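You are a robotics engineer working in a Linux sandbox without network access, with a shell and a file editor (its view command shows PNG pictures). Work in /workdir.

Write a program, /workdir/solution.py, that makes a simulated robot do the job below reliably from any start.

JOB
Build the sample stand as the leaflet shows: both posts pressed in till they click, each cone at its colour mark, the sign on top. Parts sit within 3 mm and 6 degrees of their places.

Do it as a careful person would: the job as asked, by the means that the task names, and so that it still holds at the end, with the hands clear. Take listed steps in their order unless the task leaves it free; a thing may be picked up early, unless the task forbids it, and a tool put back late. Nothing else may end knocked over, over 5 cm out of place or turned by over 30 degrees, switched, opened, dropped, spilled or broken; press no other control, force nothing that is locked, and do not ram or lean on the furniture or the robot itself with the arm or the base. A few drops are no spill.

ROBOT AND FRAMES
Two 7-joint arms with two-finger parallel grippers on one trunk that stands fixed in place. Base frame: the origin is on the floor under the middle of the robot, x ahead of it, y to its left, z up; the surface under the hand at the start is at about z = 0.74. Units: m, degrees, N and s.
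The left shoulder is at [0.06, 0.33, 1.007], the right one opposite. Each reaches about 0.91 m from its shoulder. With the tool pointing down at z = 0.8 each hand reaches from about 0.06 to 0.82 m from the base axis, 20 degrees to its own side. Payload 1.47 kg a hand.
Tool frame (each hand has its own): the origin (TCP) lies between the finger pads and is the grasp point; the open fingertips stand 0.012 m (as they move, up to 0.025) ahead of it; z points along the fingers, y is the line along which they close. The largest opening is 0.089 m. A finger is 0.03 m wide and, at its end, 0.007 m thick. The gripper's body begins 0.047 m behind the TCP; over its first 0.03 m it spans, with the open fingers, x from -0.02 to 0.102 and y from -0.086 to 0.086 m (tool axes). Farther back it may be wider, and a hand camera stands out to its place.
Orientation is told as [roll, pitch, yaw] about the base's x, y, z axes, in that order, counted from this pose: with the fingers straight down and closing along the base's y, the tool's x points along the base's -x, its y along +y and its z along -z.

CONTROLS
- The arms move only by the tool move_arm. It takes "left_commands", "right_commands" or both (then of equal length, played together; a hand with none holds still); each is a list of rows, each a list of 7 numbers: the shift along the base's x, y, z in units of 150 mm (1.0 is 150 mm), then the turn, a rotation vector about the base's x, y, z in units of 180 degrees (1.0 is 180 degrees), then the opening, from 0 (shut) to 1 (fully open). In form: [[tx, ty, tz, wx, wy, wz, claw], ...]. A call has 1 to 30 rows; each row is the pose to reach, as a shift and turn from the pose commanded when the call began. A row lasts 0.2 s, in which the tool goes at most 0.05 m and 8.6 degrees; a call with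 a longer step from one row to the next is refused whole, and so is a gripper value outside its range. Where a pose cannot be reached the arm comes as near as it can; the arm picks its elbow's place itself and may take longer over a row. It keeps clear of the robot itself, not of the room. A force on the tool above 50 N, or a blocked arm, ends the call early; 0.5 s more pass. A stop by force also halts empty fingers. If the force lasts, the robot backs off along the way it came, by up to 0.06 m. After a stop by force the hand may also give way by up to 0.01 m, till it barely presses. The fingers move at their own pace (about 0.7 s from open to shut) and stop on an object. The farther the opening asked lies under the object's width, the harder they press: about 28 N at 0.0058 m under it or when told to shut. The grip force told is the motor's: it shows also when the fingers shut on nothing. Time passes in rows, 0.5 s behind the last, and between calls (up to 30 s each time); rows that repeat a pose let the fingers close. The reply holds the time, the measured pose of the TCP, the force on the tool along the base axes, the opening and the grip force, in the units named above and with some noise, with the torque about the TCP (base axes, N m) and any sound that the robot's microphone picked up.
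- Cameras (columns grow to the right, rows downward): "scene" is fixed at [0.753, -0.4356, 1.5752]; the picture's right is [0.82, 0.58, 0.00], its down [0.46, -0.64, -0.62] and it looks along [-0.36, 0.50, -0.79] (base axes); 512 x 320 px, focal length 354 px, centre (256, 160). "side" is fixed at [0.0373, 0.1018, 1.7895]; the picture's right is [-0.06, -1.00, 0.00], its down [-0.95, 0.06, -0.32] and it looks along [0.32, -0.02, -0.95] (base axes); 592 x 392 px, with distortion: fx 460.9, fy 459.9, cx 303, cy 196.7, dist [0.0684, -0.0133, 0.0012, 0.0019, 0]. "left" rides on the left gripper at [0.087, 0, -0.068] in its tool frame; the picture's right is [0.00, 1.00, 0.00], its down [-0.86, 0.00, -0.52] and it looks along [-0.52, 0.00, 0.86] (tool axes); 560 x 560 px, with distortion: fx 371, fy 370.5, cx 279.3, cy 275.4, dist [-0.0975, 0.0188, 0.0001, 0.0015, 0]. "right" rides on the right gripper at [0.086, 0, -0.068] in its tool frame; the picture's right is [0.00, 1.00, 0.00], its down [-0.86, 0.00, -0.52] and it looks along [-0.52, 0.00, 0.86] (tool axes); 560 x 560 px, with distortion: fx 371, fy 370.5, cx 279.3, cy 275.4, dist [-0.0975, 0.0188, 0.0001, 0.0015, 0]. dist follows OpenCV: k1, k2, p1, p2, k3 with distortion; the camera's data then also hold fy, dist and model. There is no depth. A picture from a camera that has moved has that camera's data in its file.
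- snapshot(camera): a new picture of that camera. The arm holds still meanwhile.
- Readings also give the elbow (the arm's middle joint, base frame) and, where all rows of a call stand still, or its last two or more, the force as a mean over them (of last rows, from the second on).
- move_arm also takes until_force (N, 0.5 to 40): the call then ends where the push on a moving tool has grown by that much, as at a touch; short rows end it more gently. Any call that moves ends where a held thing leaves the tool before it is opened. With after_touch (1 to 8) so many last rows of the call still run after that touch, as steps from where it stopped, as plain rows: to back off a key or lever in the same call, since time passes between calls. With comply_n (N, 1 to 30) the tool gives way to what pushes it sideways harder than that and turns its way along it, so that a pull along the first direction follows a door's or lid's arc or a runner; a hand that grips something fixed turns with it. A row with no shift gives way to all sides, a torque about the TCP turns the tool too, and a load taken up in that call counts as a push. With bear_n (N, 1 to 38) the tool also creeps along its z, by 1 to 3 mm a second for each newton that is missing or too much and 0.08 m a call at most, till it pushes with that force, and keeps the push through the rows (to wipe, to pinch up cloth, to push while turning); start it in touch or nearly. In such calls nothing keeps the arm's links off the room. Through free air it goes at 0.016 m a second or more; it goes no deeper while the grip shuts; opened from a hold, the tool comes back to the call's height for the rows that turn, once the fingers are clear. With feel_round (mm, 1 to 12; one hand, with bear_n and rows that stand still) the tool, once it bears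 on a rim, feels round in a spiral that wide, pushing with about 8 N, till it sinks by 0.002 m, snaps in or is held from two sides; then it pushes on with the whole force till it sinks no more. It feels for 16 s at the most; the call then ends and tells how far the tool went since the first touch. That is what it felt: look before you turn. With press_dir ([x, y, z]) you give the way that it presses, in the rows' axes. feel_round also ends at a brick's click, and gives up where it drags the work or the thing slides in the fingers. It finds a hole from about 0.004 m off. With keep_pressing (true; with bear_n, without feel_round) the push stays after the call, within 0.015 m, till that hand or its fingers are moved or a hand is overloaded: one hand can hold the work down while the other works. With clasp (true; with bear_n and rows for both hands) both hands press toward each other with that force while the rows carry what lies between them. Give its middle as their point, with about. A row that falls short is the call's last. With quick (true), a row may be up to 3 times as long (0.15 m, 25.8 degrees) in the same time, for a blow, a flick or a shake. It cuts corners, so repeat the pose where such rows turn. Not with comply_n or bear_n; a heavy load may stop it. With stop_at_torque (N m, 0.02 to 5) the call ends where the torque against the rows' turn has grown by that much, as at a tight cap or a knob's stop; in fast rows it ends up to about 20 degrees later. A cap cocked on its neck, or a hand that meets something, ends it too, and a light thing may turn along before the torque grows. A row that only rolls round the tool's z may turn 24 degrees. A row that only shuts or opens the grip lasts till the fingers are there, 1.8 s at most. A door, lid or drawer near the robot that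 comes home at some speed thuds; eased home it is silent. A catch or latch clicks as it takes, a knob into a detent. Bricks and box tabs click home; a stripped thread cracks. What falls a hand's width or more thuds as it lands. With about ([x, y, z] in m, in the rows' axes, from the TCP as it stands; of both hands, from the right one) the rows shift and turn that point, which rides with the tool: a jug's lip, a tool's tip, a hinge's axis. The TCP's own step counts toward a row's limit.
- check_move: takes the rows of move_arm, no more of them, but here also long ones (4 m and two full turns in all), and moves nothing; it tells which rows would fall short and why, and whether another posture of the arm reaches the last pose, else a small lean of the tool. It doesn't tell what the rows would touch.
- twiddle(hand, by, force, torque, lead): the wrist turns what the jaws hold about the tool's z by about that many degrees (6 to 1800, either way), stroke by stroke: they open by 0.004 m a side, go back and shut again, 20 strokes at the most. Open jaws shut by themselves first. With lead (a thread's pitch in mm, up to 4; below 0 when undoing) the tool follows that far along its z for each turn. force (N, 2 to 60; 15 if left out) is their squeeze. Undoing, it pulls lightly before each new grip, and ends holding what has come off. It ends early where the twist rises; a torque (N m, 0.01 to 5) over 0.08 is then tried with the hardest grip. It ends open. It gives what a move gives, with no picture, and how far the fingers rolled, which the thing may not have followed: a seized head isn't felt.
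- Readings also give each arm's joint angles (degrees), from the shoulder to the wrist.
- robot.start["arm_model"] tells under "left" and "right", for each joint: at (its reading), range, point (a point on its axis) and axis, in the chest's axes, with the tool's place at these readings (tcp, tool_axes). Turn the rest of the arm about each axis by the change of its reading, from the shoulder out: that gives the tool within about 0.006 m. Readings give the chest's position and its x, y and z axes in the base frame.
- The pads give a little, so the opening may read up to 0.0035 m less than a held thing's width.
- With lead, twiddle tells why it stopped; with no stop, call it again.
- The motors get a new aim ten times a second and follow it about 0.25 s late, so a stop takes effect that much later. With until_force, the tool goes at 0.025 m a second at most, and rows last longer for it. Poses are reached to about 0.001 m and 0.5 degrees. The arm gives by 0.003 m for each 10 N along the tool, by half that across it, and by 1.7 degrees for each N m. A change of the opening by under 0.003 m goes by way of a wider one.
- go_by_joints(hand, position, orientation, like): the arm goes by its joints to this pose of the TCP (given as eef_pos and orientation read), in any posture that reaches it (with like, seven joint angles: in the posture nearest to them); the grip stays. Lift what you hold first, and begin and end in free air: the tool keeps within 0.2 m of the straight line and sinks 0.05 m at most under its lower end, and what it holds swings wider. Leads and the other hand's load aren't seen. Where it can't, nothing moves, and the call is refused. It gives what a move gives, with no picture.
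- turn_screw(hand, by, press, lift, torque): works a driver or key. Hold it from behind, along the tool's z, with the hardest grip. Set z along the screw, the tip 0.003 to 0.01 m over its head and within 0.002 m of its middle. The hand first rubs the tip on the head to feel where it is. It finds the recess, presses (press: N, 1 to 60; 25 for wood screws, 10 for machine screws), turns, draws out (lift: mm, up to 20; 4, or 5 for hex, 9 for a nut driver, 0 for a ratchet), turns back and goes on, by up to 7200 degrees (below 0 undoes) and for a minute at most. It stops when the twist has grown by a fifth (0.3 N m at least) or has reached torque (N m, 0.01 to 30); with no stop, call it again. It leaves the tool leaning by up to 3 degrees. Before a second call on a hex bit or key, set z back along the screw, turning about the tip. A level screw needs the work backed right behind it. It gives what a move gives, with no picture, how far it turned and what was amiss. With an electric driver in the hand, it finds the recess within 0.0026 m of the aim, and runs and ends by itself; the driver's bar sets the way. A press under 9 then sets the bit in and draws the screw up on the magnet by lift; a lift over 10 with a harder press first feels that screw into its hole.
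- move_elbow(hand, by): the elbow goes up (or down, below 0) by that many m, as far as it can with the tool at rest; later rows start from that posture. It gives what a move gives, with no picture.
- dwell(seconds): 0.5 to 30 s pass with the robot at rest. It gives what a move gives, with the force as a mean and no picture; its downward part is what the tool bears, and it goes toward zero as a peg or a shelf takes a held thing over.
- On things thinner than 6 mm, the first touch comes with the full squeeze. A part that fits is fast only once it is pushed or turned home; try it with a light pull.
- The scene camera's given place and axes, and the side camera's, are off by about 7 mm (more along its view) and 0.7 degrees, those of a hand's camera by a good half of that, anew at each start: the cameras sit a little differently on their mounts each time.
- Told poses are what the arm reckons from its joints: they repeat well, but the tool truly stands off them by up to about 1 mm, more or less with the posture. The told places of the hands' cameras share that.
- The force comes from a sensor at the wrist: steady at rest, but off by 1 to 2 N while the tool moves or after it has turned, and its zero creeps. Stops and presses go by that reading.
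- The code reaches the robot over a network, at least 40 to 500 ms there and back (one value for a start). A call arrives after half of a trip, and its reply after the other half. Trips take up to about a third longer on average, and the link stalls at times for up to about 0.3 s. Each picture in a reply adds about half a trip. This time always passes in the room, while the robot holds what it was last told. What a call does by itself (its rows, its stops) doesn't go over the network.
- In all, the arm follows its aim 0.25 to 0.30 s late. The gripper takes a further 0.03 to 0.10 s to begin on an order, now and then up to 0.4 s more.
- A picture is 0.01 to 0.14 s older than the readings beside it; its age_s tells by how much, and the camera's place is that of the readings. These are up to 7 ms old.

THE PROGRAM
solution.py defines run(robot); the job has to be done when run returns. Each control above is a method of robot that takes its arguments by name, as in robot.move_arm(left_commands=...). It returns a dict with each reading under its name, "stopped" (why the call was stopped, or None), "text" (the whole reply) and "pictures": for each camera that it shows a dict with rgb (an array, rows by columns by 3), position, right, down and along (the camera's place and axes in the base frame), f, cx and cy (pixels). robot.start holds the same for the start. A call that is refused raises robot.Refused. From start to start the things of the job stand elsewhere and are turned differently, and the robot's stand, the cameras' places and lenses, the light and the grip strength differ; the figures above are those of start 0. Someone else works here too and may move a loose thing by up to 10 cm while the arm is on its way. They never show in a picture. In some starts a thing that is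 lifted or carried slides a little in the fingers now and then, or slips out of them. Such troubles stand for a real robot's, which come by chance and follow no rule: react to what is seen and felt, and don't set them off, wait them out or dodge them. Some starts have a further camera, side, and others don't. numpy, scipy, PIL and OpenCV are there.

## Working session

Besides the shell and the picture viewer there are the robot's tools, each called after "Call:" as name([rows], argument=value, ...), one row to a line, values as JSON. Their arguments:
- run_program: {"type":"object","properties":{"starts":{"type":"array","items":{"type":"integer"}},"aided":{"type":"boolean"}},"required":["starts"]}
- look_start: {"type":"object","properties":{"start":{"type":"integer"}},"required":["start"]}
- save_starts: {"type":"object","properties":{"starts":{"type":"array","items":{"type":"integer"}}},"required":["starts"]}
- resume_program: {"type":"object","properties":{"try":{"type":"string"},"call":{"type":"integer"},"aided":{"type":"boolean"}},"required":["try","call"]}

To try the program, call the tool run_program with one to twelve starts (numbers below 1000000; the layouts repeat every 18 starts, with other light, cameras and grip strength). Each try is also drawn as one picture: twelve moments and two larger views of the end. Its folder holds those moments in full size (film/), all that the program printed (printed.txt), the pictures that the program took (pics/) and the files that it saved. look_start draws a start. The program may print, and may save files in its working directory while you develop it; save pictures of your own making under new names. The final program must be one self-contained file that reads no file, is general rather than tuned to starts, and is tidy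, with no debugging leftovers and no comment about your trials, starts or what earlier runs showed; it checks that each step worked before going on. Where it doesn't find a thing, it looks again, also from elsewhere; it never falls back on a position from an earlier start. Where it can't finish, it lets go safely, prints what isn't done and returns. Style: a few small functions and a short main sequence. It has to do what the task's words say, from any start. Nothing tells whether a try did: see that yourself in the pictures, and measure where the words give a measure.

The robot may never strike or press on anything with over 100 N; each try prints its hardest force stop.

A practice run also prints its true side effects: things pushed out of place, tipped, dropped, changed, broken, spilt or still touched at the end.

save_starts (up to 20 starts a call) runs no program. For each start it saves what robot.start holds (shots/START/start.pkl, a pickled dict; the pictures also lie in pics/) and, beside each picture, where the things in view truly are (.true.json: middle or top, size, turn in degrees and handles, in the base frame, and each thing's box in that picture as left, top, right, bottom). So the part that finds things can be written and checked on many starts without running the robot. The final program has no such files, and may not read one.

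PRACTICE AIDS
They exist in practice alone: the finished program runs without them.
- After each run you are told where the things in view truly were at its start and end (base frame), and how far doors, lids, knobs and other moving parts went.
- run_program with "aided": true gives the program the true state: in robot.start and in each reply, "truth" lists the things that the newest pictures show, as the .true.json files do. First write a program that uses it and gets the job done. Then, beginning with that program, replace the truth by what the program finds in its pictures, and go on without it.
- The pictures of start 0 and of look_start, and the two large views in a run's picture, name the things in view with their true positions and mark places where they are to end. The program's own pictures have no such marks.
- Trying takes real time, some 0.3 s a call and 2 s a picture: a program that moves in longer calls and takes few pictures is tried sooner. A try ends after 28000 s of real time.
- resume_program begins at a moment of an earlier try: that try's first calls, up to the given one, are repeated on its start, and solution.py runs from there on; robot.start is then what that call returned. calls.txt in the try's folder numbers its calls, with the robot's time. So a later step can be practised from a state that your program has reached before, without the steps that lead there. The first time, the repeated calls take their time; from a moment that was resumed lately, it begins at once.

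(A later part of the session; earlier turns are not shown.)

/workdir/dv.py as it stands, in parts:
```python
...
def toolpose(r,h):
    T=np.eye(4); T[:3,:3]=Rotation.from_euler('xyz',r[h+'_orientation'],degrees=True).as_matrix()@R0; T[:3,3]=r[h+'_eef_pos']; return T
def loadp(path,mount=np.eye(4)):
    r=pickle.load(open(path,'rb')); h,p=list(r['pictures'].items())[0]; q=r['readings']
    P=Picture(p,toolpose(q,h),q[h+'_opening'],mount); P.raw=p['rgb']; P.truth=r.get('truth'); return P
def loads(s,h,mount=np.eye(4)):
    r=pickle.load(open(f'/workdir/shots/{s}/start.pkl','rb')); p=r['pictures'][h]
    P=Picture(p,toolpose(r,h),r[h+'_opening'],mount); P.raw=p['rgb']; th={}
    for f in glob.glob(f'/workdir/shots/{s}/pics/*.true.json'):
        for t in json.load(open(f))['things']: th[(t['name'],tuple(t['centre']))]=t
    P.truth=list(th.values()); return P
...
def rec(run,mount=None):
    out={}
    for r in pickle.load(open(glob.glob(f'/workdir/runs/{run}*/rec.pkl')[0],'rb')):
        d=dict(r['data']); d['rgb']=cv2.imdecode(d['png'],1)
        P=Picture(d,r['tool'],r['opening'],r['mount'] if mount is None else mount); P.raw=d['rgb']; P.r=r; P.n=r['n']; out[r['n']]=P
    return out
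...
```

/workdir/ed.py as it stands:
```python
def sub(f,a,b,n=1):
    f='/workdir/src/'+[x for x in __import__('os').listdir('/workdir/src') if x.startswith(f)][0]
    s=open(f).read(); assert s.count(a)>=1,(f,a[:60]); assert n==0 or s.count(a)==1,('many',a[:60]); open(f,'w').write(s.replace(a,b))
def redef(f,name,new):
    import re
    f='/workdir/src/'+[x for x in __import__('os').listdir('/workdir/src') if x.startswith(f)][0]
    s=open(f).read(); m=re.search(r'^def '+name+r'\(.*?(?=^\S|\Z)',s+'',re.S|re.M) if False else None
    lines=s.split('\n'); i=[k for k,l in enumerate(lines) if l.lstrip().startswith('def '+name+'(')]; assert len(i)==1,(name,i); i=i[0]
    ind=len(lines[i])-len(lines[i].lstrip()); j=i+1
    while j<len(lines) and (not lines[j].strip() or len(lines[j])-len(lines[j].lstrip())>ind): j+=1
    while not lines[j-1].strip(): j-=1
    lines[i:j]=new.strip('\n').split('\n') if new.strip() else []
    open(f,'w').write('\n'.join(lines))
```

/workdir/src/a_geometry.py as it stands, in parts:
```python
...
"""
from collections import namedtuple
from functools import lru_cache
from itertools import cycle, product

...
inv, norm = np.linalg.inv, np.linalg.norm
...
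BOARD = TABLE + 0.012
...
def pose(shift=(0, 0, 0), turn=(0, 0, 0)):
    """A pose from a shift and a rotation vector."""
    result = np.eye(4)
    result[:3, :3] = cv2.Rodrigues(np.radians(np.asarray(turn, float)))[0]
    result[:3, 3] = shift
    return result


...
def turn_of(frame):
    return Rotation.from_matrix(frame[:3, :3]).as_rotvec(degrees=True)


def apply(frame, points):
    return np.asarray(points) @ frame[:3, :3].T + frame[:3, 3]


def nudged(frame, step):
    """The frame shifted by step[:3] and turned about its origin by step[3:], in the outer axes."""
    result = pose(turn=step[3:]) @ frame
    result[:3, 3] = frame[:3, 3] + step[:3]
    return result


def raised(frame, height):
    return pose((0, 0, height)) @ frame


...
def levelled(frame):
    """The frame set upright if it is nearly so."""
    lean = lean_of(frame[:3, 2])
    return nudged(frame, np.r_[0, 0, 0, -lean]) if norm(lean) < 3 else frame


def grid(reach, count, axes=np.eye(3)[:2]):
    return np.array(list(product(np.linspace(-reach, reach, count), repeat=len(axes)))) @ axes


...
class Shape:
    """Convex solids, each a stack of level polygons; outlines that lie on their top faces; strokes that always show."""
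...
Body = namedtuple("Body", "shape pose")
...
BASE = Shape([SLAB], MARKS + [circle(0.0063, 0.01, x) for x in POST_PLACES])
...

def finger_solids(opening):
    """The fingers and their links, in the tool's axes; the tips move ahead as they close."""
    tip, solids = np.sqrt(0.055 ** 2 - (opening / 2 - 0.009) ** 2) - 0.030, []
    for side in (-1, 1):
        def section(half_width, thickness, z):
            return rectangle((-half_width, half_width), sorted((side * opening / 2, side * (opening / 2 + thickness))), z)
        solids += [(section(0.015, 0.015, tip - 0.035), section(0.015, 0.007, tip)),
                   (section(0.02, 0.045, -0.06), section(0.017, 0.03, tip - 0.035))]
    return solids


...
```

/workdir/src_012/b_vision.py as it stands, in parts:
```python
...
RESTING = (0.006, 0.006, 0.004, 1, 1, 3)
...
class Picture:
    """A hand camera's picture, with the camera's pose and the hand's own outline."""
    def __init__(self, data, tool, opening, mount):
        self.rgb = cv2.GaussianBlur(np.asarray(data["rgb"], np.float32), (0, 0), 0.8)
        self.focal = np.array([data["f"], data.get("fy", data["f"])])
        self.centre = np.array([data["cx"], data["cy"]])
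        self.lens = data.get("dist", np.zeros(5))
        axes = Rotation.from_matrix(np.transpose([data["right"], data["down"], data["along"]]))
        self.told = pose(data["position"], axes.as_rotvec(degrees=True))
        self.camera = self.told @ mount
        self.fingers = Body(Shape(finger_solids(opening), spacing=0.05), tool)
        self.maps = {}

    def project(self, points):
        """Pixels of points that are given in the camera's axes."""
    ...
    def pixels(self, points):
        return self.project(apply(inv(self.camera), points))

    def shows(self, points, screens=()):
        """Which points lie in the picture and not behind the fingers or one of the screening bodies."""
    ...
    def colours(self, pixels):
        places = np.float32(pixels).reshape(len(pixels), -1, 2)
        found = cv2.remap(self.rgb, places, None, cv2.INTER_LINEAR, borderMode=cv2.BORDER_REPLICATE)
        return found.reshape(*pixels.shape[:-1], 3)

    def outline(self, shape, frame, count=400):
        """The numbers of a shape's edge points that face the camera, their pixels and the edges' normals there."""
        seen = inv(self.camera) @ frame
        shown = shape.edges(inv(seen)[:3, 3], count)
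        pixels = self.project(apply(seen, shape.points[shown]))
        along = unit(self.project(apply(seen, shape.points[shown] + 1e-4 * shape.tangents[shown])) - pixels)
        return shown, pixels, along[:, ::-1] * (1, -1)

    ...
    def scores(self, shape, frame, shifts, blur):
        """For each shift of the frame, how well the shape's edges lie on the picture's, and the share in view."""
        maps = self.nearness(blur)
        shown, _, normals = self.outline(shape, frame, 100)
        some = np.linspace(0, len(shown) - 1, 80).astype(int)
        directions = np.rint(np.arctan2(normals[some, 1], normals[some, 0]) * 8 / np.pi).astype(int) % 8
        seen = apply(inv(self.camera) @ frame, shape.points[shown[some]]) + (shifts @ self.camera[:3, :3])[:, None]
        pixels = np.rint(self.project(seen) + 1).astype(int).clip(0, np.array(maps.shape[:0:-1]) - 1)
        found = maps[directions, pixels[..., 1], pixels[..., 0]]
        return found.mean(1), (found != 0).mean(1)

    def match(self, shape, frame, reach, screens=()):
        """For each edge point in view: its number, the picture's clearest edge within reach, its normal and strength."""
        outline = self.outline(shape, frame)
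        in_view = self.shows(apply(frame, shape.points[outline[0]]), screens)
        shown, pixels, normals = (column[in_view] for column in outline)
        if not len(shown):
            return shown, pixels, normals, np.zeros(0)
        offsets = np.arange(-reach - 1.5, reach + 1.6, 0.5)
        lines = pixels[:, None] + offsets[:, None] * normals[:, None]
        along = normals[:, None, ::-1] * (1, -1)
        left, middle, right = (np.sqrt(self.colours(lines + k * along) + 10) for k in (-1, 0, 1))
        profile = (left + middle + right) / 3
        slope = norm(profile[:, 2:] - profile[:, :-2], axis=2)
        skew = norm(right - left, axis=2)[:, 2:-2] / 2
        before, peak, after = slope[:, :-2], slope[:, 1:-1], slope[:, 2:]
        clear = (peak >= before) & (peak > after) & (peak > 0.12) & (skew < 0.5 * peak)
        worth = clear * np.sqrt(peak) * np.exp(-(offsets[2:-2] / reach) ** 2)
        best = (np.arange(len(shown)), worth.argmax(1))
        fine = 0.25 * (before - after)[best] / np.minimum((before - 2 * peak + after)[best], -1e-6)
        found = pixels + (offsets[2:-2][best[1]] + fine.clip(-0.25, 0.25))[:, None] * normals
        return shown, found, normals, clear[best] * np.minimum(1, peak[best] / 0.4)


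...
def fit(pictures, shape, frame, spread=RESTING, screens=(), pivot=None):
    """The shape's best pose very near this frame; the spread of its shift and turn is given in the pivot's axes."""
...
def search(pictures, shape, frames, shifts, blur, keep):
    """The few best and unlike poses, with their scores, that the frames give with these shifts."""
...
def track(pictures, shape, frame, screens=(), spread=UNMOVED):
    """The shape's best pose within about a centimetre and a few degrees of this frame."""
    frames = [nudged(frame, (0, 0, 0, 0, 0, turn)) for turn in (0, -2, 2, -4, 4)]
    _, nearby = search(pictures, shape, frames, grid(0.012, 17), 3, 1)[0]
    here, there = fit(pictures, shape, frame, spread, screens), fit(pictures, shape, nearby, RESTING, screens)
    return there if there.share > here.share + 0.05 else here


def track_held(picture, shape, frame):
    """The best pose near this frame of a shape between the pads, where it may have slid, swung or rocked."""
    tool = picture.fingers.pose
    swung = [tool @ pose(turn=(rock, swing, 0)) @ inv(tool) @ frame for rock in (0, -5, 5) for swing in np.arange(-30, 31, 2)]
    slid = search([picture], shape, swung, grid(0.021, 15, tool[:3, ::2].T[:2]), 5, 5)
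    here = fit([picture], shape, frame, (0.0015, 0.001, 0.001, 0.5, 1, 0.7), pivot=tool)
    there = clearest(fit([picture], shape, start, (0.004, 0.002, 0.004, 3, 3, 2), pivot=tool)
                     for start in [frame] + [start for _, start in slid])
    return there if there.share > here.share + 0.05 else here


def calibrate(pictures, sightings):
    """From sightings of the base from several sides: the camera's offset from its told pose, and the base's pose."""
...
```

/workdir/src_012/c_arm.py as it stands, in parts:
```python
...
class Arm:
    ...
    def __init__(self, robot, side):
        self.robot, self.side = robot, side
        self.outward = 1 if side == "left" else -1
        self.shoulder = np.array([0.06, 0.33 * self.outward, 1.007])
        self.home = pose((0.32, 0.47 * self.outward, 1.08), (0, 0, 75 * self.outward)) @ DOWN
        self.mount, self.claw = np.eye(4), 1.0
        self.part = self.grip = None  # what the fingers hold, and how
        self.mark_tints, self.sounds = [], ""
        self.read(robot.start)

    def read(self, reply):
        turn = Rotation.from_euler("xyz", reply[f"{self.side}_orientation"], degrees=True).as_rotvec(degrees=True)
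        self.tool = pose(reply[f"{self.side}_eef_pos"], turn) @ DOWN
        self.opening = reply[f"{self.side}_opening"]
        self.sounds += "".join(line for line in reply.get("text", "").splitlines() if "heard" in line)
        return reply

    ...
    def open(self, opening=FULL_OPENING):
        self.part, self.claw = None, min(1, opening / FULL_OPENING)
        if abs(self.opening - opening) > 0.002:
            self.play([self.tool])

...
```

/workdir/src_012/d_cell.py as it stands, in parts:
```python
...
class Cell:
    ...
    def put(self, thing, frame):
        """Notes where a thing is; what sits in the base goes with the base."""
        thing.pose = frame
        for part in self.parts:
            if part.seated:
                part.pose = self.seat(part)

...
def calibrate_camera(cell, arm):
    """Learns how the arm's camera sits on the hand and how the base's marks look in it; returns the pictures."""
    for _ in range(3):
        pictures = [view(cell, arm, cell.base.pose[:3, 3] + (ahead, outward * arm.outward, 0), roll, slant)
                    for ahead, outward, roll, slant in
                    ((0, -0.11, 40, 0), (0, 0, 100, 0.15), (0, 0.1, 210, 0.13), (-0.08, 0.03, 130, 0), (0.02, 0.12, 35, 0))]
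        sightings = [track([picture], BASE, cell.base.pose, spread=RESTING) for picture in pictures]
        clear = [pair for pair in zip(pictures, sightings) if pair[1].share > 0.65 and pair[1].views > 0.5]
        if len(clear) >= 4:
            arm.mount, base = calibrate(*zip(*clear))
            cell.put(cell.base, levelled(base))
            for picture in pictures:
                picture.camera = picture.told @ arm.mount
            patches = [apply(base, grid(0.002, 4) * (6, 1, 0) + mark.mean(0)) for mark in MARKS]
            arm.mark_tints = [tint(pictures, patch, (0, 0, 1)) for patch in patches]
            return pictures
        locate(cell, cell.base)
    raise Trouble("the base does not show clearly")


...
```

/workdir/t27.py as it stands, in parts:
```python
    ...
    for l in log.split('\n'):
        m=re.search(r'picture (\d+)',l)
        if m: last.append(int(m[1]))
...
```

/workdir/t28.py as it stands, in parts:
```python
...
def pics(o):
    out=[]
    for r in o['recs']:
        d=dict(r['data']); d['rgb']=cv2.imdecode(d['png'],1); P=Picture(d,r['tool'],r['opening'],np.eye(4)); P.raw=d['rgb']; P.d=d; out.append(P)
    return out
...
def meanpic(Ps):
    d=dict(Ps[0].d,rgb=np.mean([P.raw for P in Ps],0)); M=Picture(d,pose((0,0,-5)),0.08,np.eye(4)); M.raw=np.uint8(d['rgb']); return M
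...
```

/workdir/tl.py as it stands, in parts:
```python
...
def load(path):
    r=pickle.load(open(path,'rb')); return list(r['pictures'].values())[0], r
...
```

View /workdir/v/a.png

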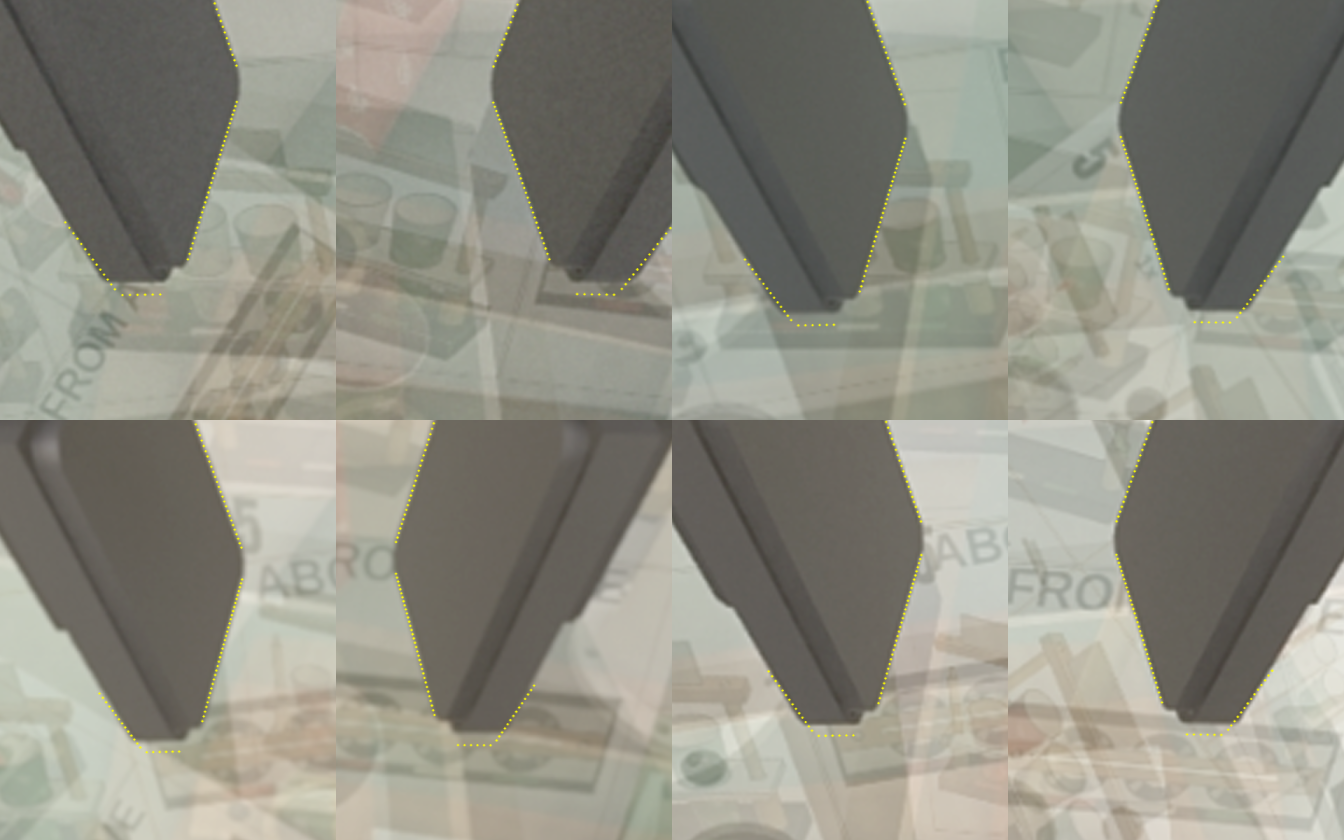

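```bash
cd /workdir && cat > t29.py <<'E'
from t28 import *
Ms=[]
for o in sets:
    Ps=pics(o); Ms.append((meanpic(Ps),Ps[0].fingers.pose))
def tips(p,w=0.0444):
    a,tp,y1,b,y2,a2,tp2=p; tf=0.012
    S=[[(-a,w,-0.012),(-a2,w,0.009)],[(-0.012,w,tp),(0.012,w,tp2)],[(b,w+0.002,tf),(b,w+0.006,tf)],[(b,w+y1,tf-0.001),(b,w+y2,0.002)]]
    return Shape([],strokes=[np.array(s)*(1,side,1) for s in S for side in (1,-1)],spacing=0.00071)
p=np.array((0.0148,0.0108,0.0062,0.0137,0.0068,0.0148,0.0108))
for it in range(4):
    sh=tips(p); fr=[]; mt=[]
    for M,tool in Ms:
        _,f=search([M],sh,[tool],grid(0.012,17,np.eye(3)),4,1)[0]
        s=fit([M],sh,f,(0.003,0.003,0.003,0.3,0.3,0.3)); fr.append(s); mt.append(M.match(sh,s.pose,5 if it<2 else 3))
    print([round(s.share,2) for s in fr])
    def res(x):
        sh2=tips(p+x[:7]*1e-3); out=[x[:2]*100,x[5:7]*1]
        if len(sh2.points)!=len(sh.points): raise SystemExit('count')
        for k,((M,tool),s,(sn,found,n,w)) in enumerate(zip(Ms,fr,mt)):
            q=x[7+6*k:13+6*k]; out.append(np.sum((M.pixels(apply(s.pose@pose(q[:3]*1e-3,q[3:]),sh2.points[sn]))-found)*n,1)*w); out.append(q[3:]*5)
        return np.concatenate(out)
    r=least_squares(res,np.zeros(7+6*len(Ms)),loss='soft_l1',f_scale=0.3,diff_step=None); p=p+r.x[:7]*1e-3; print((p*1e3).round(2),np.median(abs(r.fun)))
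print(np.mean([(inv(t)@s.pose)[:3,3] for (M,t),s in zip(Ms,fr)],0)*1e3,np.std([(inv(t)@s.pose)[:3,3] for (M,t),s in zip(Ms,fr)],0)*1e3)
E
python t29.py
```

```text
[np.float64(0.82), np.float64(0.82), np.float64(0.73), np.float64(0.85), np.float64(0.49), np.float64(0.82), np.float64(0.82), np.float64(0.85), np.float64(0.62), np.float64(0.33), np.float64(0.82), np.float64(0.85), np.float64(0.82), np.float64(0.82), np.float64(0.85), np.float64(0.85), np.float64(0.62), np.float64(0.85), np.float64(0.7), np.float64(0.82)]
[14.8  10.8   8.37 13.43  8.49 14.72 10.82] 0.08238766289256719
[np.float64(0.9), np.float64(0.9), np.float64(0.9), np.float64(0.87), np.float64(0.9), np.float64(0.9), np.float64(0.9), np.float64(0.93), np.float64(0.75), np.float64(0.93), np.float64(0.9), np.float64(0.9), np.float64(0.9), np.float64(0.9), np.float64(0.93), np.float64(0.87), np.float64(0.9), np.float64(0.93), np.float64(0.9), np.float64(0.87)]
[14.8  10.8   8.38 13.43  8.39 14.73 10.84] 0.09013364674695096
[np.float64(0.9), np.float64(0.9), np.float64(0.9), np.float64(0.87), np.float64(0.9), np.float64(0.9), np.float64(0.87), np.float64(0.93), np.float64(0.8), np.float64(0.9), np.float64(0.9), np.float64(0.9), np.float64(0.9), np.float64(0.9), np.float64(0.93), np.float64(0.87), np.float64(0.87), np.float64(0.9), np.float64(0.9), np.float64(0.87)]
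[14.8  10.8   8.37 13.44  8.38 14.73 10.85] 0.0900431845781388
[np.float64(0.9), np.float64(0.9), np.float64(0.9), np.float64(0.87), np.float64(0.9), np.float64(0.9), np.float64(0.9), np.float64(0.9), np.float64(0.77), np.float64(0.93), np.float64(0.9), np.float64(0.9), np.float64(0.9), np.float64(0.9), np.float64(0.93), np.float64(0.87), np.float64(0.9), np.float64(0.9), np.float64(0.9), np.float64(0.87)]
[14.8  10.8   8.36 13.44  8.38 14.73 10.86] 0.09125529550711461
[ 1.2375322  -1.82390735 -0.09113142] [3.29848287 2.39752578 4.14371476]
```

```bash
cd /workdir && cat > t30.py <<'E'
from t28 import *
import inspect,dv
def tips(p,w=0.0444):
    a,tp,y1,b=p; tf=0.012
    S=[[(-a,w,-0.012),(-a,w,0.009)],[(-0.012,w,tp),(0.012,w,tp)],[(b,w+0.002,tf),(b,w+0.007,tf)],[(b,w+y1,tf-0.001),(b,w+y1,0.002)]]
    return Shape([],strokes=[np.array(s)*(1,side,1) for s in S for side in (1,-1)],spacing=0.00071)
sh=tips((0.0148,0.0108,0.0084,0.0134))
src=open('src/b_vision.py').read()
for gamma in map(float,sys.argv[1:]):
    s2=src.replace("np.sqrt(self.colours(lines + k * along) + 10)","self.colours(lines + k * along) + 10").replace(
      "profile = (left + middle + right) / 3",f"raw=(left**{gamma}+middle**{gamma}+right**{gamma})/3; left,middle,right=np.sqrt(left),np.sqrt(middle),np.sqrt(right); profile=(left+middle+right)/3; s2=norm(raw[:,2:]-raw[:,:-2],axis=2)").replace(
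      "        fine = 0.25 * (before - after)[best]","""        k=best[1].copy()
        for _ in range(3):
            k=np.clip(k+np.argmax([s2[best[0],k],s2[best[0],k+1]*1.0001,s2[best[0],k+2]],0)-1,0,peak.shape[1]-1)
        cl=clear[best]; pk=peak[best]; best=(best[0],k); before,peak,after=s2[:,:-2],s2[:,1:-1],s2[:,2:]
        fine = 0.25 * (before - after)[best]""").replace("clear[best] * np.minimum(1, peak[best] / 0.4)","cl*np.minimum(1,pk/0.4)")
    exec(s2,dv.__dict__); import t28; t28.Picture=dv.Picture
    D=[];B=[];SH=[]
    for o in sets:
        Ps=pics(o); M=meanpic(Ps); tool=Ps[0].fingers.pose
        _,f=dv.search([M],sh,[tool],grid(0.012,17,np.eye(3)),4,1)[0]
        s=dv.fit([M],sh,f,(0.003,0.003,0.003,0.3,0.3,0.3))
        T=pose(o['base'],(0,0,-90)); S=[dv.track([P],BASE,T,spread=RESTING) for P in Ps]
        ok=[(P,x) for P,x in zip(Ps,S) if x.share>0.6]
        mount,base=dv.calibrate(*zip(*ok))
        seen=inv(tool)@M.told@mount@inv(M.told)@s.pose
        D.append(seen[:3,3]*1e3); B.append([*(base[:3,3]-o['base'])*1e3,turn_of(inv(T)@base)[2]]); SH.append(np.mean([x.share for x in S]))
    D=np.array(D); B=np.array(B)
    print('gamma',gamma,'finger offset mean',D.mean(0).round(2),'std',D.std(0).round(2),'| base',B.mean(0).round(2),B.std(0).round(2),'share',np.mean(SH).round(3),np.min(SH).round(2))
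    if len(sys.argv)==2:
        for o,d,b,s in zip(sets,D,B,SH): print(o['run'],o['side'],d.round(1),b.round(1),round(s,2))
E
python t30.py 0.5 1 1.5 2.2
```

```text
gamma 0.5 finger offset mean [ 0.39  0.04 -0.49] std [1.36 1.18 2.12] | base [ 0.01 -0.47 -0.11 -0.04] [0.75 0.78 0.99 0.13] share 0.881 0.75
gamma 1.0 finger offset mean [ 0.33 -0.01 -0.47] std [1.39 1.08 1.56] | base [ 0.02 -0.42  0.02 -0.06] [0.78 0.77 0.72 0.11] share 0.886 0.83
gamma 1.5 finger offset mean [ 0.22 -0.17 -0.28] std [1.36 1.07 1.49] | base [ 0.01 -0.35 -0.01 -0.05] [0.76 0.72 0.66 0.09] share 0.885 0.84
gamma 2.2 finger offset mean [ 0.08 -0.23  0.15] std [1.36 1.2  1.95] | base [-0.03 -0.33 -0.03 -0.04] [0.73 0.69 0.69 0.1 ] share 0.865 0.74
```

```bash
cd /workdir && grep -A8 "^--- 163 " runs/012_start16/text.txt | cut -c1-300; python - <<'E'
from dv import *
R=rec('012_start16')
for side in ('left','right'):
    X=np.array([np.r_[(inv(P.r['tool'])@P.told)[:3,3]*1e3,turn_of(inv(P.r['tool'])@P.told)] for P in R.values() if P.r['side']==side])
    print(X.mean(0).round(2),X.std(0).round(2),abs(X-np.median(X,0)).max(0).round(2))
E
```

```text
--- 163 snapshot
taken
--- 164 move_arm
clock: 316.2
left_eef_pos: [0.3201, 0.4695, 1.0802]
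left_orientation: [0.1, -0.1, 75.3]
left_wrist_force: [-0.2, -0.1, 0.3]
left_ft_torque: [0.0, -0.01, -0.02]
left_opening: 0.072
[ 86.33  -0.38 -68.2  -24.42 -24.38  87.59] [0.48 0.54 0.15 0.04 0.04 0.03] [1.26 1.77 0.44 0.07 0.1  0.06]
[ 85.82   0.19 -67.8  -24.37 -24.39  87.57] [0.37 0.59 0.3  0.04 0.04 0.03] [1.73 1.5  0.85 0.14 0.09 0.07]
```

```bash
cd /workdir && python - <<'E'
from dv import *
import re
R=rec('012_start16'); log=open('runs/012_start16/log.txt').read().split('\n')
off={s:None for s in ('left','right')}
for side in off:
    X=np.array([np.r_[(inv(P.r['tool'])@P.told)[:3,3],turn_of(inv(P.r['tool'])@P.told)] for P in R.values() if P.r['side']==side]); m=np.median(X,0); off[side]=pose(m[:3],m[3:])
for i,l in enumerate(log):
    m=re.search(r'picture (\d+)',l)
    if m and 14<int(m[1])<60:
        P=R[int(m[1])]; t=P.told@inv(off[P.r['side']]); d=(t-P.r['tool'])[:3,3]*1e3
        prev=[x for x in log[:i] if re.search(r'\]   [lr] ',x)][-1]
        print(m[1],d.round(1),turn_of(t@inv(P.r['tool'])).round(2),'age',P.r['data'].get('age_s'),prev[prev.index(']')+3:][:60])
E
ls runs/012_start16 runs/012_start16/pics | head -20
```

```text
15 [0.4 0.2 0.1] [-0.02  0.   -0.02] age 0.113  l 14  [0.4458, 0.175, 1.0499] [0.2, 0.0, 34.7] F [-0.2, 0.0
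16 [0.2 0.  0.1] [-0.01 -0.04 -0.02] age 0.141  l 1  [0.4949, 0.2092, 0.946] [-0.1, -0.1, 62.5] F [0.1, -0.
17 [-0.1  0.  -0.2] [-0.04  0.01  0.01] age 0.143  l 16 {'until_force': 5} [0.4959, 0.2095, 0.8857] [-0.1, -0.
18 [0.2 0.3 0. ] [0.01 0.07 0.01] age 0.139  l 4  [0.4954, 0.2099, 0.9259] [-0.2, -0.1, 63.0] F [-0.3, 0
19 [0.1 0.1 0.2] [ 0.04 -0.02 -0.01] age 0.111  l 13  [0.4351, -0.0883, 0.9206] [-0.1, -0.2, 45.4] F [-0.5,
20 [0.5 0.4 0. ] [ 0.04 -0.02 -0.01] age 0.136  l 1  [0.3747, -0.0902, 1.0497] [-0.2, 0.0, 1.9] F [0.0, 0.1
21 [0.3 0.2 0. ] [ 0.01  0.06 -0.04] age 0.125  l 12  [0.3536, 0.1784, 1.05] [0.1, 0.2, 30.5] F [-0.2, 0.0,
22 [ 0.2 -0.1 -0.1] [-0.  0. -0.] age 0.137  l 1  [0.4052, 0.2095, 0.9458] [0.2, -0.3, 78.3] F [-0.4, -0
23 [ 0.  -0.4  0.1] [0.04 0.   0.01] age 0.112  l 15 {'until_force': 5} [0.4057, 0.2093, 0.8865] [0.0, 0.2,
24 [ 0.4 -0.1  0.2] [ 0.04  0.01 -0.  ] age 0.141  l 4  [0.4048, 0.2091, 0.926] [0.0, 0.2, 78.3] F [0.1, 0.2, 
25 [ 0.1 -0.1 -0.1] [ 0.01 -0.04 -0.01] age 0.14  l 7  [0.4347, 0.1272, 0.9244] [-0.5, 0.2, 75.0] F [-0.1, -0
26 [ 0.2  0.4 -0.1] [0.03 0.04 0.03] age 0.123  l 1  [0.3799, 0.1054, 1.0496] [0.0, 0.1, 21.8] F [0.0, 0.5,
27 [ 0.5  0.4 -0.1] [ 0.04  0.04 -0.03] age 0.142  l 9  [0.2315, 0.1452, 1.0497] [-0.1, 0.2, 13.5] F [0.3, 0.3
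28 [ 0.5 -0.4  0. ] [-0.01  0.03 -0.  ] age 0.123  l 1  [0.2898, 0.1721, 0.839] [0.2, -0.1, 89.9] F [-0.2, 0.1
29 [ 0.3 -0.4  0.1] [-0.01  0.05 -0.01] age 0.115  l 16 {'until_force': 5} [0.2906, 0.1711, 0.7788] [-0.2, -0.
30 [ 0.3 -0.4  0.1] [ 0.01 -0.02  0.01] age 0.12  l 4  [0.2904, 0.1706, 0.8186] [-0.2, -0.2, 89.9] F [0.4, 0.
31 [ 0.4 -0.3  0.1] [0.02 0.01 0.  ] age 0.129  l 10  [0.2996, 0.0317, 0.9556] [-0.2, -0.2, 89.9] F [0.3, 0
32 [ 0.1 -0.6 -0.1] [ 0.01 -0.03  0.01] age 0.142  l 6  [0.4352, 0.0319, 0.9553] [-0.3, 0.2, 89.9] F [0.4, 0.1
33 [0.3 0.5 0.1] [0.01 0.09 0.04] age 0.134  l 1  [0.3759, 0.0077, 1.0505] [0.0, -0.1, 10.3] F [0.1, -0.
34 [ 0.4  0.4 -0.2] [-0.01 -0.   -0.04] age 0.126  l 10  [0.5436, -0.0873, 1.0411] [-9.0, -7.4, 13.7] F [0.1, 
35 [ 0.5  0.1 -0.1] [-0.02 -0.02  0.04] age 0.111  l 1  [0.6087, -0.1001, 0.8262] [-14.8, -0.1, 13.6] F [0.0, 
36 [0.3 0.2 0.2] [-0.05  0.    0.02] age 0.115  l 1  [0.5421, -0.0878, 1.0419] [-9.1, -7.3, 13.7] F [-0.1, 
37 [ 0.4 -0.4  0. ] [-0.01  0.02 -0.01] age 0.114  l 17  [0.5786, -0.106, 1.0655] [-12.5, 14.3, 101.8] F [-0.4
38 [ 1.2 -0.8  0. ] [ 0.04 -0.04  0.07] age 0.138  l 12  [0.57, -0.123, 1.0715] [8.0, 20.9, 157.9] F [0.1, 0.2
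39 [ 0.5  0.3 -0.3] [ 0.01  0.08 -0.03] age 0.129  l 13  [0.3757, 0.0083, 1.0501] [0.3, 0.1, 10.4] F [0.0, -0.
40 [ 0.3 -0.2  0.1] [ 0.02 -0.04  0.04] age 0.12  r 1  [0.6002, -0.2187, 0.8311] [0.0, 0.7, -97.5] F [0.3, -1
41 [-0.1 -0.1 -0.1] [ 0.01  0.03 -0.02] age 0.106  r 15 {'until_force': 5} [0.6023, -0.218, 0.7729] [0.1, 0.2,
42 [ 0.1 -0.1 -0.1] [ 0.   -0.01  0.01] age 0.131  r 4  [0.601, -0.2183, 0.8107] [0.0, 0.7, -97.5] F [0.0, -0.
43 [ 0.3 -0.4  0.7] [0.04 0.04 0.04] age 0.128  r 21  [0.3322, 0.0857, 0.9115] [-0.4, 48.1, -115.7] F [-0.4
44 [ 0.4 -0.3  0.4] [-0.02  0.05 -0.03] age 0.131  l 1  [0.3875, 0.1956, 1.0083] [10.3, 47.3, 79.2] F [0.1, 0.
45 [ 0.  -0.6  0.5] [ 0.03  0.06 -0.04] age 0.132  l 16 {'until_force': 5} [0.3624, 0.1411, 0.967] [12.6, 46.8
46 [ 0.2 -0.5  0.7] [0.04 0.02 0.03] age 0.109  l 13  [0.3201, 0.4695, 1.0802] [0.1, -0.1, 75.3] F [0.0, 0.
47 [ 0.2 -0.5  0.6] [0.04 0.02 0.03] age 0.109  l 13  [0.3201, 0.4695, 1.0802] [0.1, -0.1, 75.3] F [0.0, 0.
48 [ 0.2 -0.5  0.7] [0.04 0.02 0.03] age 0.126  l 13  [0.3201, 0.4695, 1.0802] [0.1, -0.1, 75.3] F [0.0, 0.
49 [ 0.2 -0.5  0.7] [0.04 0.02 0.03] age 0.119  l 13  [0.3201, 0.4695, 1.0802] [0.1, -0.1, 75.3] F [0.0, 0.
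50 [-0.1 -0.4  0.5] [ 0.    0.04 -0.03] age 0.127  r 11  [0.4494, -0.0342, 0.9571] [1.8, 41.9, -87.1] F [0.1, 
51 [-0.4 -0.8 -0. ] [0.07 0.02 0.01] age 0.105  r 1  [0.5565, -0.1495, 1.0496] [0.0, 0.1, -35.2] F [-0.3, 0
52 [-0.6 -1.2  0.3] [ 0.03 -0.02  0.03] age 0.111  r 12  [0.3759, 0.0266, 1.0499] [0.0, -0.1, -7.0] F [-0.2, 0
53 [-0.  -0.  -0.2] [-0.01  0.01 -0.  ] age 0.125  r 1  [0.6009, -0.1935, 0.8327] [-0.3, 1.2, -95.0] F [0.1, -
54 [ 0.1  0.1 -0. ] [ 0.02  0.01 -0.03] age 0.116  r 16 {'until_force': 5} [0.6036, -0.1928, 0.7715] [-0.3, 0.
55 [-0.1 -0.2 -0. ] [-0.01  0.07 -0.03] age 0.128  r 4  [0.5991, -0.1913, 0.8146] [-0.7, 0.5, -95.2] F [0.1, -
56 [ 0.3 -0.1  0.5] [ 0.   -0.01 -0.06] age 0.13  r 18  [0.4379, -0.0238, 0.928] [-0.1, 42.2, -114.6] F [-0.2
57 [ 1.4 -0.6 -0.2] [ 0.03  0.02 -0.03] age 0.127  l 16  [0.4788, 0.061, 0.9972] [-4.0, -42.1, -108.9] F [-0.1
58 [ 1.3 -0.4 -0.1] [0.05 0.06 0.01] age 0.129  l 15 {'until_force': 5} [0.4591, 0.0194, 0.9563] [-4.0, -42
59 [ 1.5 -0.9 -0.1] [ 0.05  0.03 -0.01] age 0.122  r 17  [0.3197, -0.4695, 1.0801] [0.0, 0.1, -74.8] F [-0.1, 
runs/012_start16:
calls.txt
film
film.png
log.txt
pics
printed.txt
rec.pkl
solution.py
text.txt

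runs/012_start16/pics:
000_left.json
000_left.png
000_right.json
000_right.png
000_scene.json
000_scene.png
000_side.json
000_side.png
```

```bash
cd /workdir && python - <<'E'
from dv import *
for run in ('012_start16','012_start1/','012_start9','012_start5','012_start14','012_start17'):
  R=pickle.load(open(f'runs/{run}/rec.pkl','rb'))
  for side in ('left','right'):
    rs=[r for r in R if r['side']==side]
    A=np.vstack([np.c_[np.eye(3),r['tool'][:3,:3]] for r in rs]); b=np.concatenate([np.array(r['data']['position'])-r['tool'][:3,3] for r in rs])
    x=np.linalg.lstsq(A,b,rcond=None)[0]; e=(b-A@x).reshape(-1,3)
    x2=np.linalg.lstsq(A[:,3:],b,rcond=None)[0]; e2=(b-A[:,3:]@x2).reshape(-1,3)
    print(run,side,(x*1e3).round(1),'res',(e.std(0)*1e3).round(2),(abs(e).max(0)*1e3).round(1),'without',(e2.std(0)*1e3).round(2))
E
grep -m3 -A1 "^chest" runs/012_start16/printed.txt; python - <<'E'
import pickle
for s in (0,16,1,9):
    r=pickle.load(open(f'/workdir/shots/{s}/start.pkl','rb')); print({k:v for k,v in r.items() if 'chest' in k})
E
```

```text
012_start16 left [  0.8  -0.1   0.6  86.6   0.  -67.7] res [0.17 0.16 0.13] [0.4 0.4 0.3] without [0.33 0.33 0.17]
012_start16 right [  0.5  -0.9  -0.2  86.6   0.  -67.9] res [0.16 0.15 0.17] [0.3 0.4 0.4] without [0.33 0.38 0.28]
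012_start1/ left [  0.9   0.2   0.3  86.5  -0.  -67.9] res [0.15 0.16 0.16] [0.3 0.4 0.4] without [0.33 0.35 0.2 ]
012_start1/ right [  0.9  -0.7   0.3  86.5   0.  -67.5] res [0.15 0.17 0.17] [0.4 0.4 0.5] without [0.45 0.39 0.21]
012_start9 left [  0.6   0.1   0.4  86.5   0.1 -67.7] res [0.2  0.18 0.25] [0.4 0.3 1. ] without [0.29 0.27 0.27]
012_start9 right [  0.7  -0.5   0.2  86.6   0.  -67.5] res [0.18 0.15 0.17] [0.5 0.4 0.4] without [0.34 0.32 0.18]
012_start5 left [  0.6   0.3   0.7  86.6   0.  -67.4] res [0.2  0.17 0.17] [0.4 0.4 0.4] without [0.32 0.29 0.16]
012_start5 right [  0.6  -0.3   0.5  86.5  -0.  -67.2] res [0.13 0.15 0.15] [0.3 0.5 0.3] without [0.27 0.31 0.15]
012_start14 left [ -0.6  -0.2   0.4  86.6  -0.  -67.8] res [0.18 0.16 0.18] [0.4 0.5 0.5] without [0.27 0.28 0.2 ]
012_start14 right [ -0.6   0.5  -0.2  86.5  -0.  -68. ] res [0.14 0.14 0.19] [0.3 0.3 0.5] without [0.27 0.37 0.2 ]
012_start17 left [ -0.6  -0.8   1.1  86.4  -0.  -67.2] res [0.15 0.18 0.16] [0.4 0.5 0.4] without [0.38 0.41 0.18]
012_start17 right [ -1.1  -0.2   0.2  86.6   0.  -67.5] res [0.14 0.18 0.18] [0.4 0.4 0.4] without [0.36 0.48 0.18]
{'chest position': [0.0, -0.0001, 1.007], 'chest axes': [[1.0, 0.0004, 0.0], [-0.0004, 1.0, 0.0], [0.0, 0.0, 1.0]]}
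{'chest position': [-0.0, 0.0001, 1.0069], 'chest axes': [[1.0, 0.0004, 0.0], [-0.0004, 1.0, 0.0], [0.0, 0.0, 1.0]]}
{'chest position': [0.0, 0.0001, 1.007], 'chest axes': [[1.0, 0.0004, 0.0], [-0.0004, 1.0, 0.0], [0.0, 0.0, 1.0]]}
{'chest position': [0.0001, -0.0, 1.0069], 'chest axes': [[1.0, 0.0004, 0.0], [-0.0004, 1.0, 0.0], [0.0, 0.0, 1.0]]}
```

```bash
cd /workdir && python - <<'E'
from ed import *
sub('a','''def finger_solids(opening):''','''FINGERTIPS = Shape([], strokes=[np.array(stroke) * (1, side, 1) for side in (1, -1) for stroke in (  # as the camera sees them open
    [(-0.0148, 0.0444, -0.012), (-0.0148, 0.0444, 0.009)], [(-0.012, 0.0444, 0.0108), (0.012, 0.0444, 0.0108)],
    [(0.0134, 0.0464, 0.012), (0.0134, 0.0514, 0.012)], [(0.0134, 0.0528, 0.011), (0.0134, 0.0528, 0.002)])], spacing=0.0007)


def finger_solids(opening):''')
sub('b','''        axes = Rotation.from_matrix(np.transpose([data["right"], data["down"], data["along"]]))
        self.told = pose(data["position"], axes.as_rotvec(degrees=True))
        self.camera = self.told @ mount
''','''        self.tool, self.camera = tool, tool @ mount
''')
sub('b','''        left, middle, right = (np.sqrt(self.colours(lines + k * along) + 10) for k in (-1, 0, 1))
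''','''        strips = np.array([self.colours(lines + k * along) for k in (-1, 0, 1)])
        left, middle, right = strips / (2 * np.sqrt(strips.mean((0, 2), keepdims=True) + 10))
''')
sub('b','''        shown, _, normals = self.outline(shape, frame, 100)
''','''        shown, _, normals = self.outline(shape, frame, 100)
        if not len(shown):
            return np.zeros((2, len(shifts)))
''')
redef('b','calibrate','''
def find_fingertips(pictures):
    """Where the open fingertips seem to be in the first picture; in the mean of all, they alone stay sharp."""
    mean = copy(pictures[0])
    mean.rgb, mean.maps = np.mean([picture.rgb for picture in pictures], 0), {}
    mean.fingers = Body(FINGERTIPS, mean.tool)
    _, frame = search([mean], FINGERTIPS, [mean.tool], grid(0.015, 21, np.eye(3)), 4, 1)[0]
    return fit([mean], FINGERTIPS, frame, (0.003, 0.003, 0.003, 0.3, 0.3, 0.3))


def calibrate(pictures, sightings):
    """From the fingertips and sightings of the base from several sides: the camera's offset, and the base's pose."""
    spread = np.array([[0.005] * 3 + [0.4] * 3, [0.02, 0.02, 0.002, 0.1, 0.1, 3]] + [[0.0005] * 3 + [0.12] * 3] * len(pictures))
    start = raised(levelled(sightings[0].pose), BOARD + 0.01 - sightings[0].pose[2, 3])
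    points = [BASE.cloud[picture.shows(apply(sighting.pose, BASE.cloud))][::8] for picture, sighting in zip(pictures, sightings)]
    seen = [picture.pixels(apply(sighting.pose, some)) for picture, sighting, some in zip(pictures, sightings, points)]
    first, tips = pictures[0], find_fingertips(pictures)

    def misfit(guess):
        offset, base, *slips = guess.reshape(-1, 6) * spread
        back = inv(pose(offset[:3], offset[3:]))
        errors = [picture.project(apply(back @ inv(nudged(picture.camera, slip)) @ nudged(start, base), some)) - pixels
                  for picture, slip, some, pixels in zip(pictures, slips, points, seen)]
        if tips.share > 0.65:
            errors.append(first.project(apply(back @ inv(first.camera) @ first.tool, FINGERTIPS.cloud))
                          - first.pixels(apply(tips.pose, FINGERTIPS.cloud)))
        return np.r_[guess, np.concatenate(errors).ravel()]

    offset, base, *_ = least_squares(misfit, np.zeros(spread.size), loss="soft_l1", f_scale=2).x.reshape(-1, 6) * spread
    return pose(offset[:3], offset[3:]), nudged(start, base)
''')
sub('a','from collections import namedtuple\n','from collections import namedtuple\nfrom copy import copy\n')
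sub('b','    tool = picture.fingers.pose\n','    tool = picture.tool\n')
sub('c','''        self.mount, self.claw = np.eye(4), 1.0
''','''        self.claw = 1.0
''')
sub('c','''        self.read(robot.start)
''','''        told = self.read(robot.start)["pictures"][side]
        axes = Rotation.from_matrix(np.transpose([told["right"], told["down"], told["along"]]))
        self.mount = inv(self.tool) @ pose(told["position"], axes.as_rotvec(degrees=True))  # the camera in the tool's axes
''')
sub('d','''            arm.mount, base = calibrate(*zip(*clear))
            cell.put(cell.base, levelled(base))
            for picture in pictures:
                picture.camera = picture.told @ arm.mount
''','''            offset, base = calibrate(*zip(*clear))
            cell.put(cell.base, levelled(base))
            arm.mount = arm.mount @ offset
            for picture in pictures:
                picture.camera = picture.camera @ offset
''')
E
python - <<'E'
s=open('/workdir/dv.py').read()
s=s.replace("def loadp(","NOM=pose((0.0865,0,-0.0677),(-24.39,-24.39,87.58))\ndef newmount(m): return m if m[0,3]>0.05 else NOM@m\ndef loadp(")
s=s.replace("Picture(p,toolpose(q,h),q[h+'_opening'],mount)","Picture(p,toolpose(q,h),q[h+'_opening'],newmount(mount))").replace("Picture(p,toolpose(r,h),r[h+'_opening'],mount)","Picture(p,toolpose(r,h),r[h+'_opening'],newmount(mount))").replace("r['mount'] if mount is None else mount)","newmount(r['mount'] if mount is None else mount))")
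open('/workdir/dv.py','w').write(s)
E
cat > t31.py <<'E'
from dv import *
sets=pickle.load(open('calsets.pkl','rb')); D=[];B=[];out={}
for o in sets:
    Ps=[]
    for r in o['recs']:
        d=dict(r['data']); d['rgb']=cv2.imdecode(d['png'],1); Ps.append(Picture(d,r['tool'],r['opening'],NOM))
    T=pose(o['base'],(0,0,-90)); S=[track([P],BASE,T,spread=RESTING) for P in Ps]
    ok=list(zip(*[(P,x) for P,x in zip(Ps,S) if x.share>0.65])); t0=time.time()
    tips=find_fingertips(ok[0]); off,base=calibrate(*ok); out[o['run'].split('_')[1],o['side']]=NOM@off
    ff=find_fingertips; find_fingertips=lambda P:tips._replace(share=0); off0,base0=calibrate(*ok); find_fingertips=ff
    P=ok[0][0]; D.append((inv(P.tool)@P.camera@off0@inv(P.camera)@tips.pose)[:3,3]*1e3); B.append([*(base[:3,3]-o['base'])*1e3,turn_of(inv(T)@base)[2]])
    print(o['run'],o['side'],f'{tips.share:.2f} {np.mean([x.share for x in S]):.2f}',(off[:3,3]*1e3).round(1),turn_of(off).round(2),'tips w/o',D[-1].round(1),'base',np.round(B[-1],1),((base0[:3,3]-o['base'])*1e3).round(1))
print(np.mean(D,0).round(2),np.std(D,0).round(2),np.mean(B,0).round(2),np.std(B,0).round(2)); pickle.dump(out,open('mounts.pkl','wb'))
E
python t31.py
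```

```text
012_start9 right 0.91 0.86 [ 3.3  5.2 -0.4] [-0.28 -0.11 -0.1 ] tips w/o [0. 0. 0.] base [ 0.1  0.5 -0.3 -0. ] [ 0.1  0.5 -0.3]
012_start9 left 0.94 0.91 [2.5 0.8 6.6] [-0.15  0.17 -0.15] tips w/o [ 0.  -0.1 -0. ] base [ 0.1 -0.  -1.4 -0. ] [ 0.1 -0.  -1.4]
012_start5 right 0.91 0.91 [ 0.  -4.6  0.3] [-0.21  0.1  -0.11] tips w/o [ 0. -0.  0.] base [ 0.   0.  -0.7 -0.1] [ 0.   0.  -0.7]
012_start5 left 0.88 0.81 [-1.1  3.9 -4.8] [-0.15  0.27 -0.13] tips w/o [-0.  -0.1  0. ] base [-0.2 -1.2  2.1 -0.3] [-0.2 -1.2  2.1]
012_start17 right 0.87 0.85 [2.8 1.4 8. ] [-0.01  0.27  0.06] tips w/o [ 0.  -0.1 -0. ] base [ 0.3  0.3 -2.2 -0.2] [ 0.3  0.3 -2.2]
012_start17 left 0.91 0.90 [0.1 3.1 1.9] [-0.13  0.29  0.09] tips w/o [ 0.  -0.1  0. ] base [-0.6  0.  -0.6 -0. ] [-0.6  0.  -0.6]
012_start16 right 0.88 0.82 [-1.6  2.2 -8.8] [ 0.03 -0.06  0.54] tips w/o [-0.   0.1  0. ] base [-1.1  0.5  1.4  0.1] [-1.1  0.5  1.4]
012_start16 left 0.91 0.92 [ 1.1  2.1 -1.5] [0.07 0.13 0.07] tips w/o [ 0. -0. -0.] base [-0.4 -0.6 -0.3 -0. ] [-0.4 -0.6 -0.3]
012_start14 right 0.94 0.90 [ 4.3 -1.5  4.2] [-0.1  -0.17 -0.42] tips w/o [0. 0. 0.] base [ 0.8  0.6 -0.7 -0. ] [ 0.8  0.6 -0.7]
012_start14 left 0.94 0.91 [0.9 0.1 7. ] [ 0.04 -0.13 -0.09] tips w/o [ 0.  0. -0.] base [ 0.7  0.3 -0.8 -0. ] [ 0.7  0.3 -0.8]
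012_start1 right 0.91 0.88 [ 0.5 -3.  -8.4] [ 0.26  0.19 -0.41] tips w/o [ 0.  -0.1 -0. ] base [ 0.3 -0.2 -0.  -0.2] [ 0.3 -0.2 -0. ]
012_start1 left 0.91 0.88 [-0.   3.5 -4.1] [0.32 0.02 0.13] tips w/o [-0.  0. -0.] base [0.3 0.2 0.2 0.1] [0.3 0.2 0.2]
011_start2 right 0.88 0.91 [-1.5  3.7 -3.7] [ 0.26 -0.28  0.3 ] tips w/o [ 0.   0.1 -0. ] base [ 0.2  0.1 -0.2  0.1] [ 0.2  0.1 -0.2]
011_start2 left 0.91 0.91 [-2.4  1.4 -0.8] [-0.16  0.13  0.07] tips w/o [-0. -0.  0.] base [ 0.4 -0.3  0.3  0. ] [ 0.4 -0.3  0.3]
011_start0 right 0.91 0.90 [ 4.  -1.8  5. ] [-0.11 -0.07  0.15] tips w/o [0. 0. 0.] base [ 0.1  0.1 -1.4  0. ] [ 0.1  0.1 -1.4]
011_start0 left 0.88 0.89 [6.2 0.5 1.9] [-0.25  0.09 -0.23] tips w/o [ 0. -0.  0.] base [ 0.3  0.2 -0.7 -0. ] [ 0.3  0.2 -0.7]
009_start3 right 0.91 0.88 [-1.2 -1.3  0.6] [-0.18  0.28 -0.19] tips w/o [ 0.  -0.1  0. ] base [ 0.2 -0.2 -0.8 -0.1] [ 0.2 -0.2 -0.8]
009_start3 left 0.94 0.90 [ 2.7  0.9 -0.5] [ 0.54 -0.1   0.02] tips w/o [-0.  0. -0.] base [ 0.5 -0.6 -0.1 -0. ] [ 0.5 -0.6 -0.1]
008_start4 right 0.91 0.89 [1.  0.3 0.5] [ 0.09 -0.29 -0.21] tips w/o [-0.   0.1 -0. ] base [ 0.4  0.6 -0.5 -0. ] [ 0.4  0.6 -0.5]
008_start4 left 0.88 0.92 [5.2 3.3 3.5] [-0.19  0.01 -0.29] tips w/o [ 0. -0.  0.] base [ 0.7  1.2 -0.2  0.1] [ 0.7  1.2 -0.2]
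[ 0.   -0.01 -0.  ] [0.01 0.06 0.02] [ 0.16  0.06 -0.35 -0.04] [0.45 0.51 0.91 0.1 ]
```

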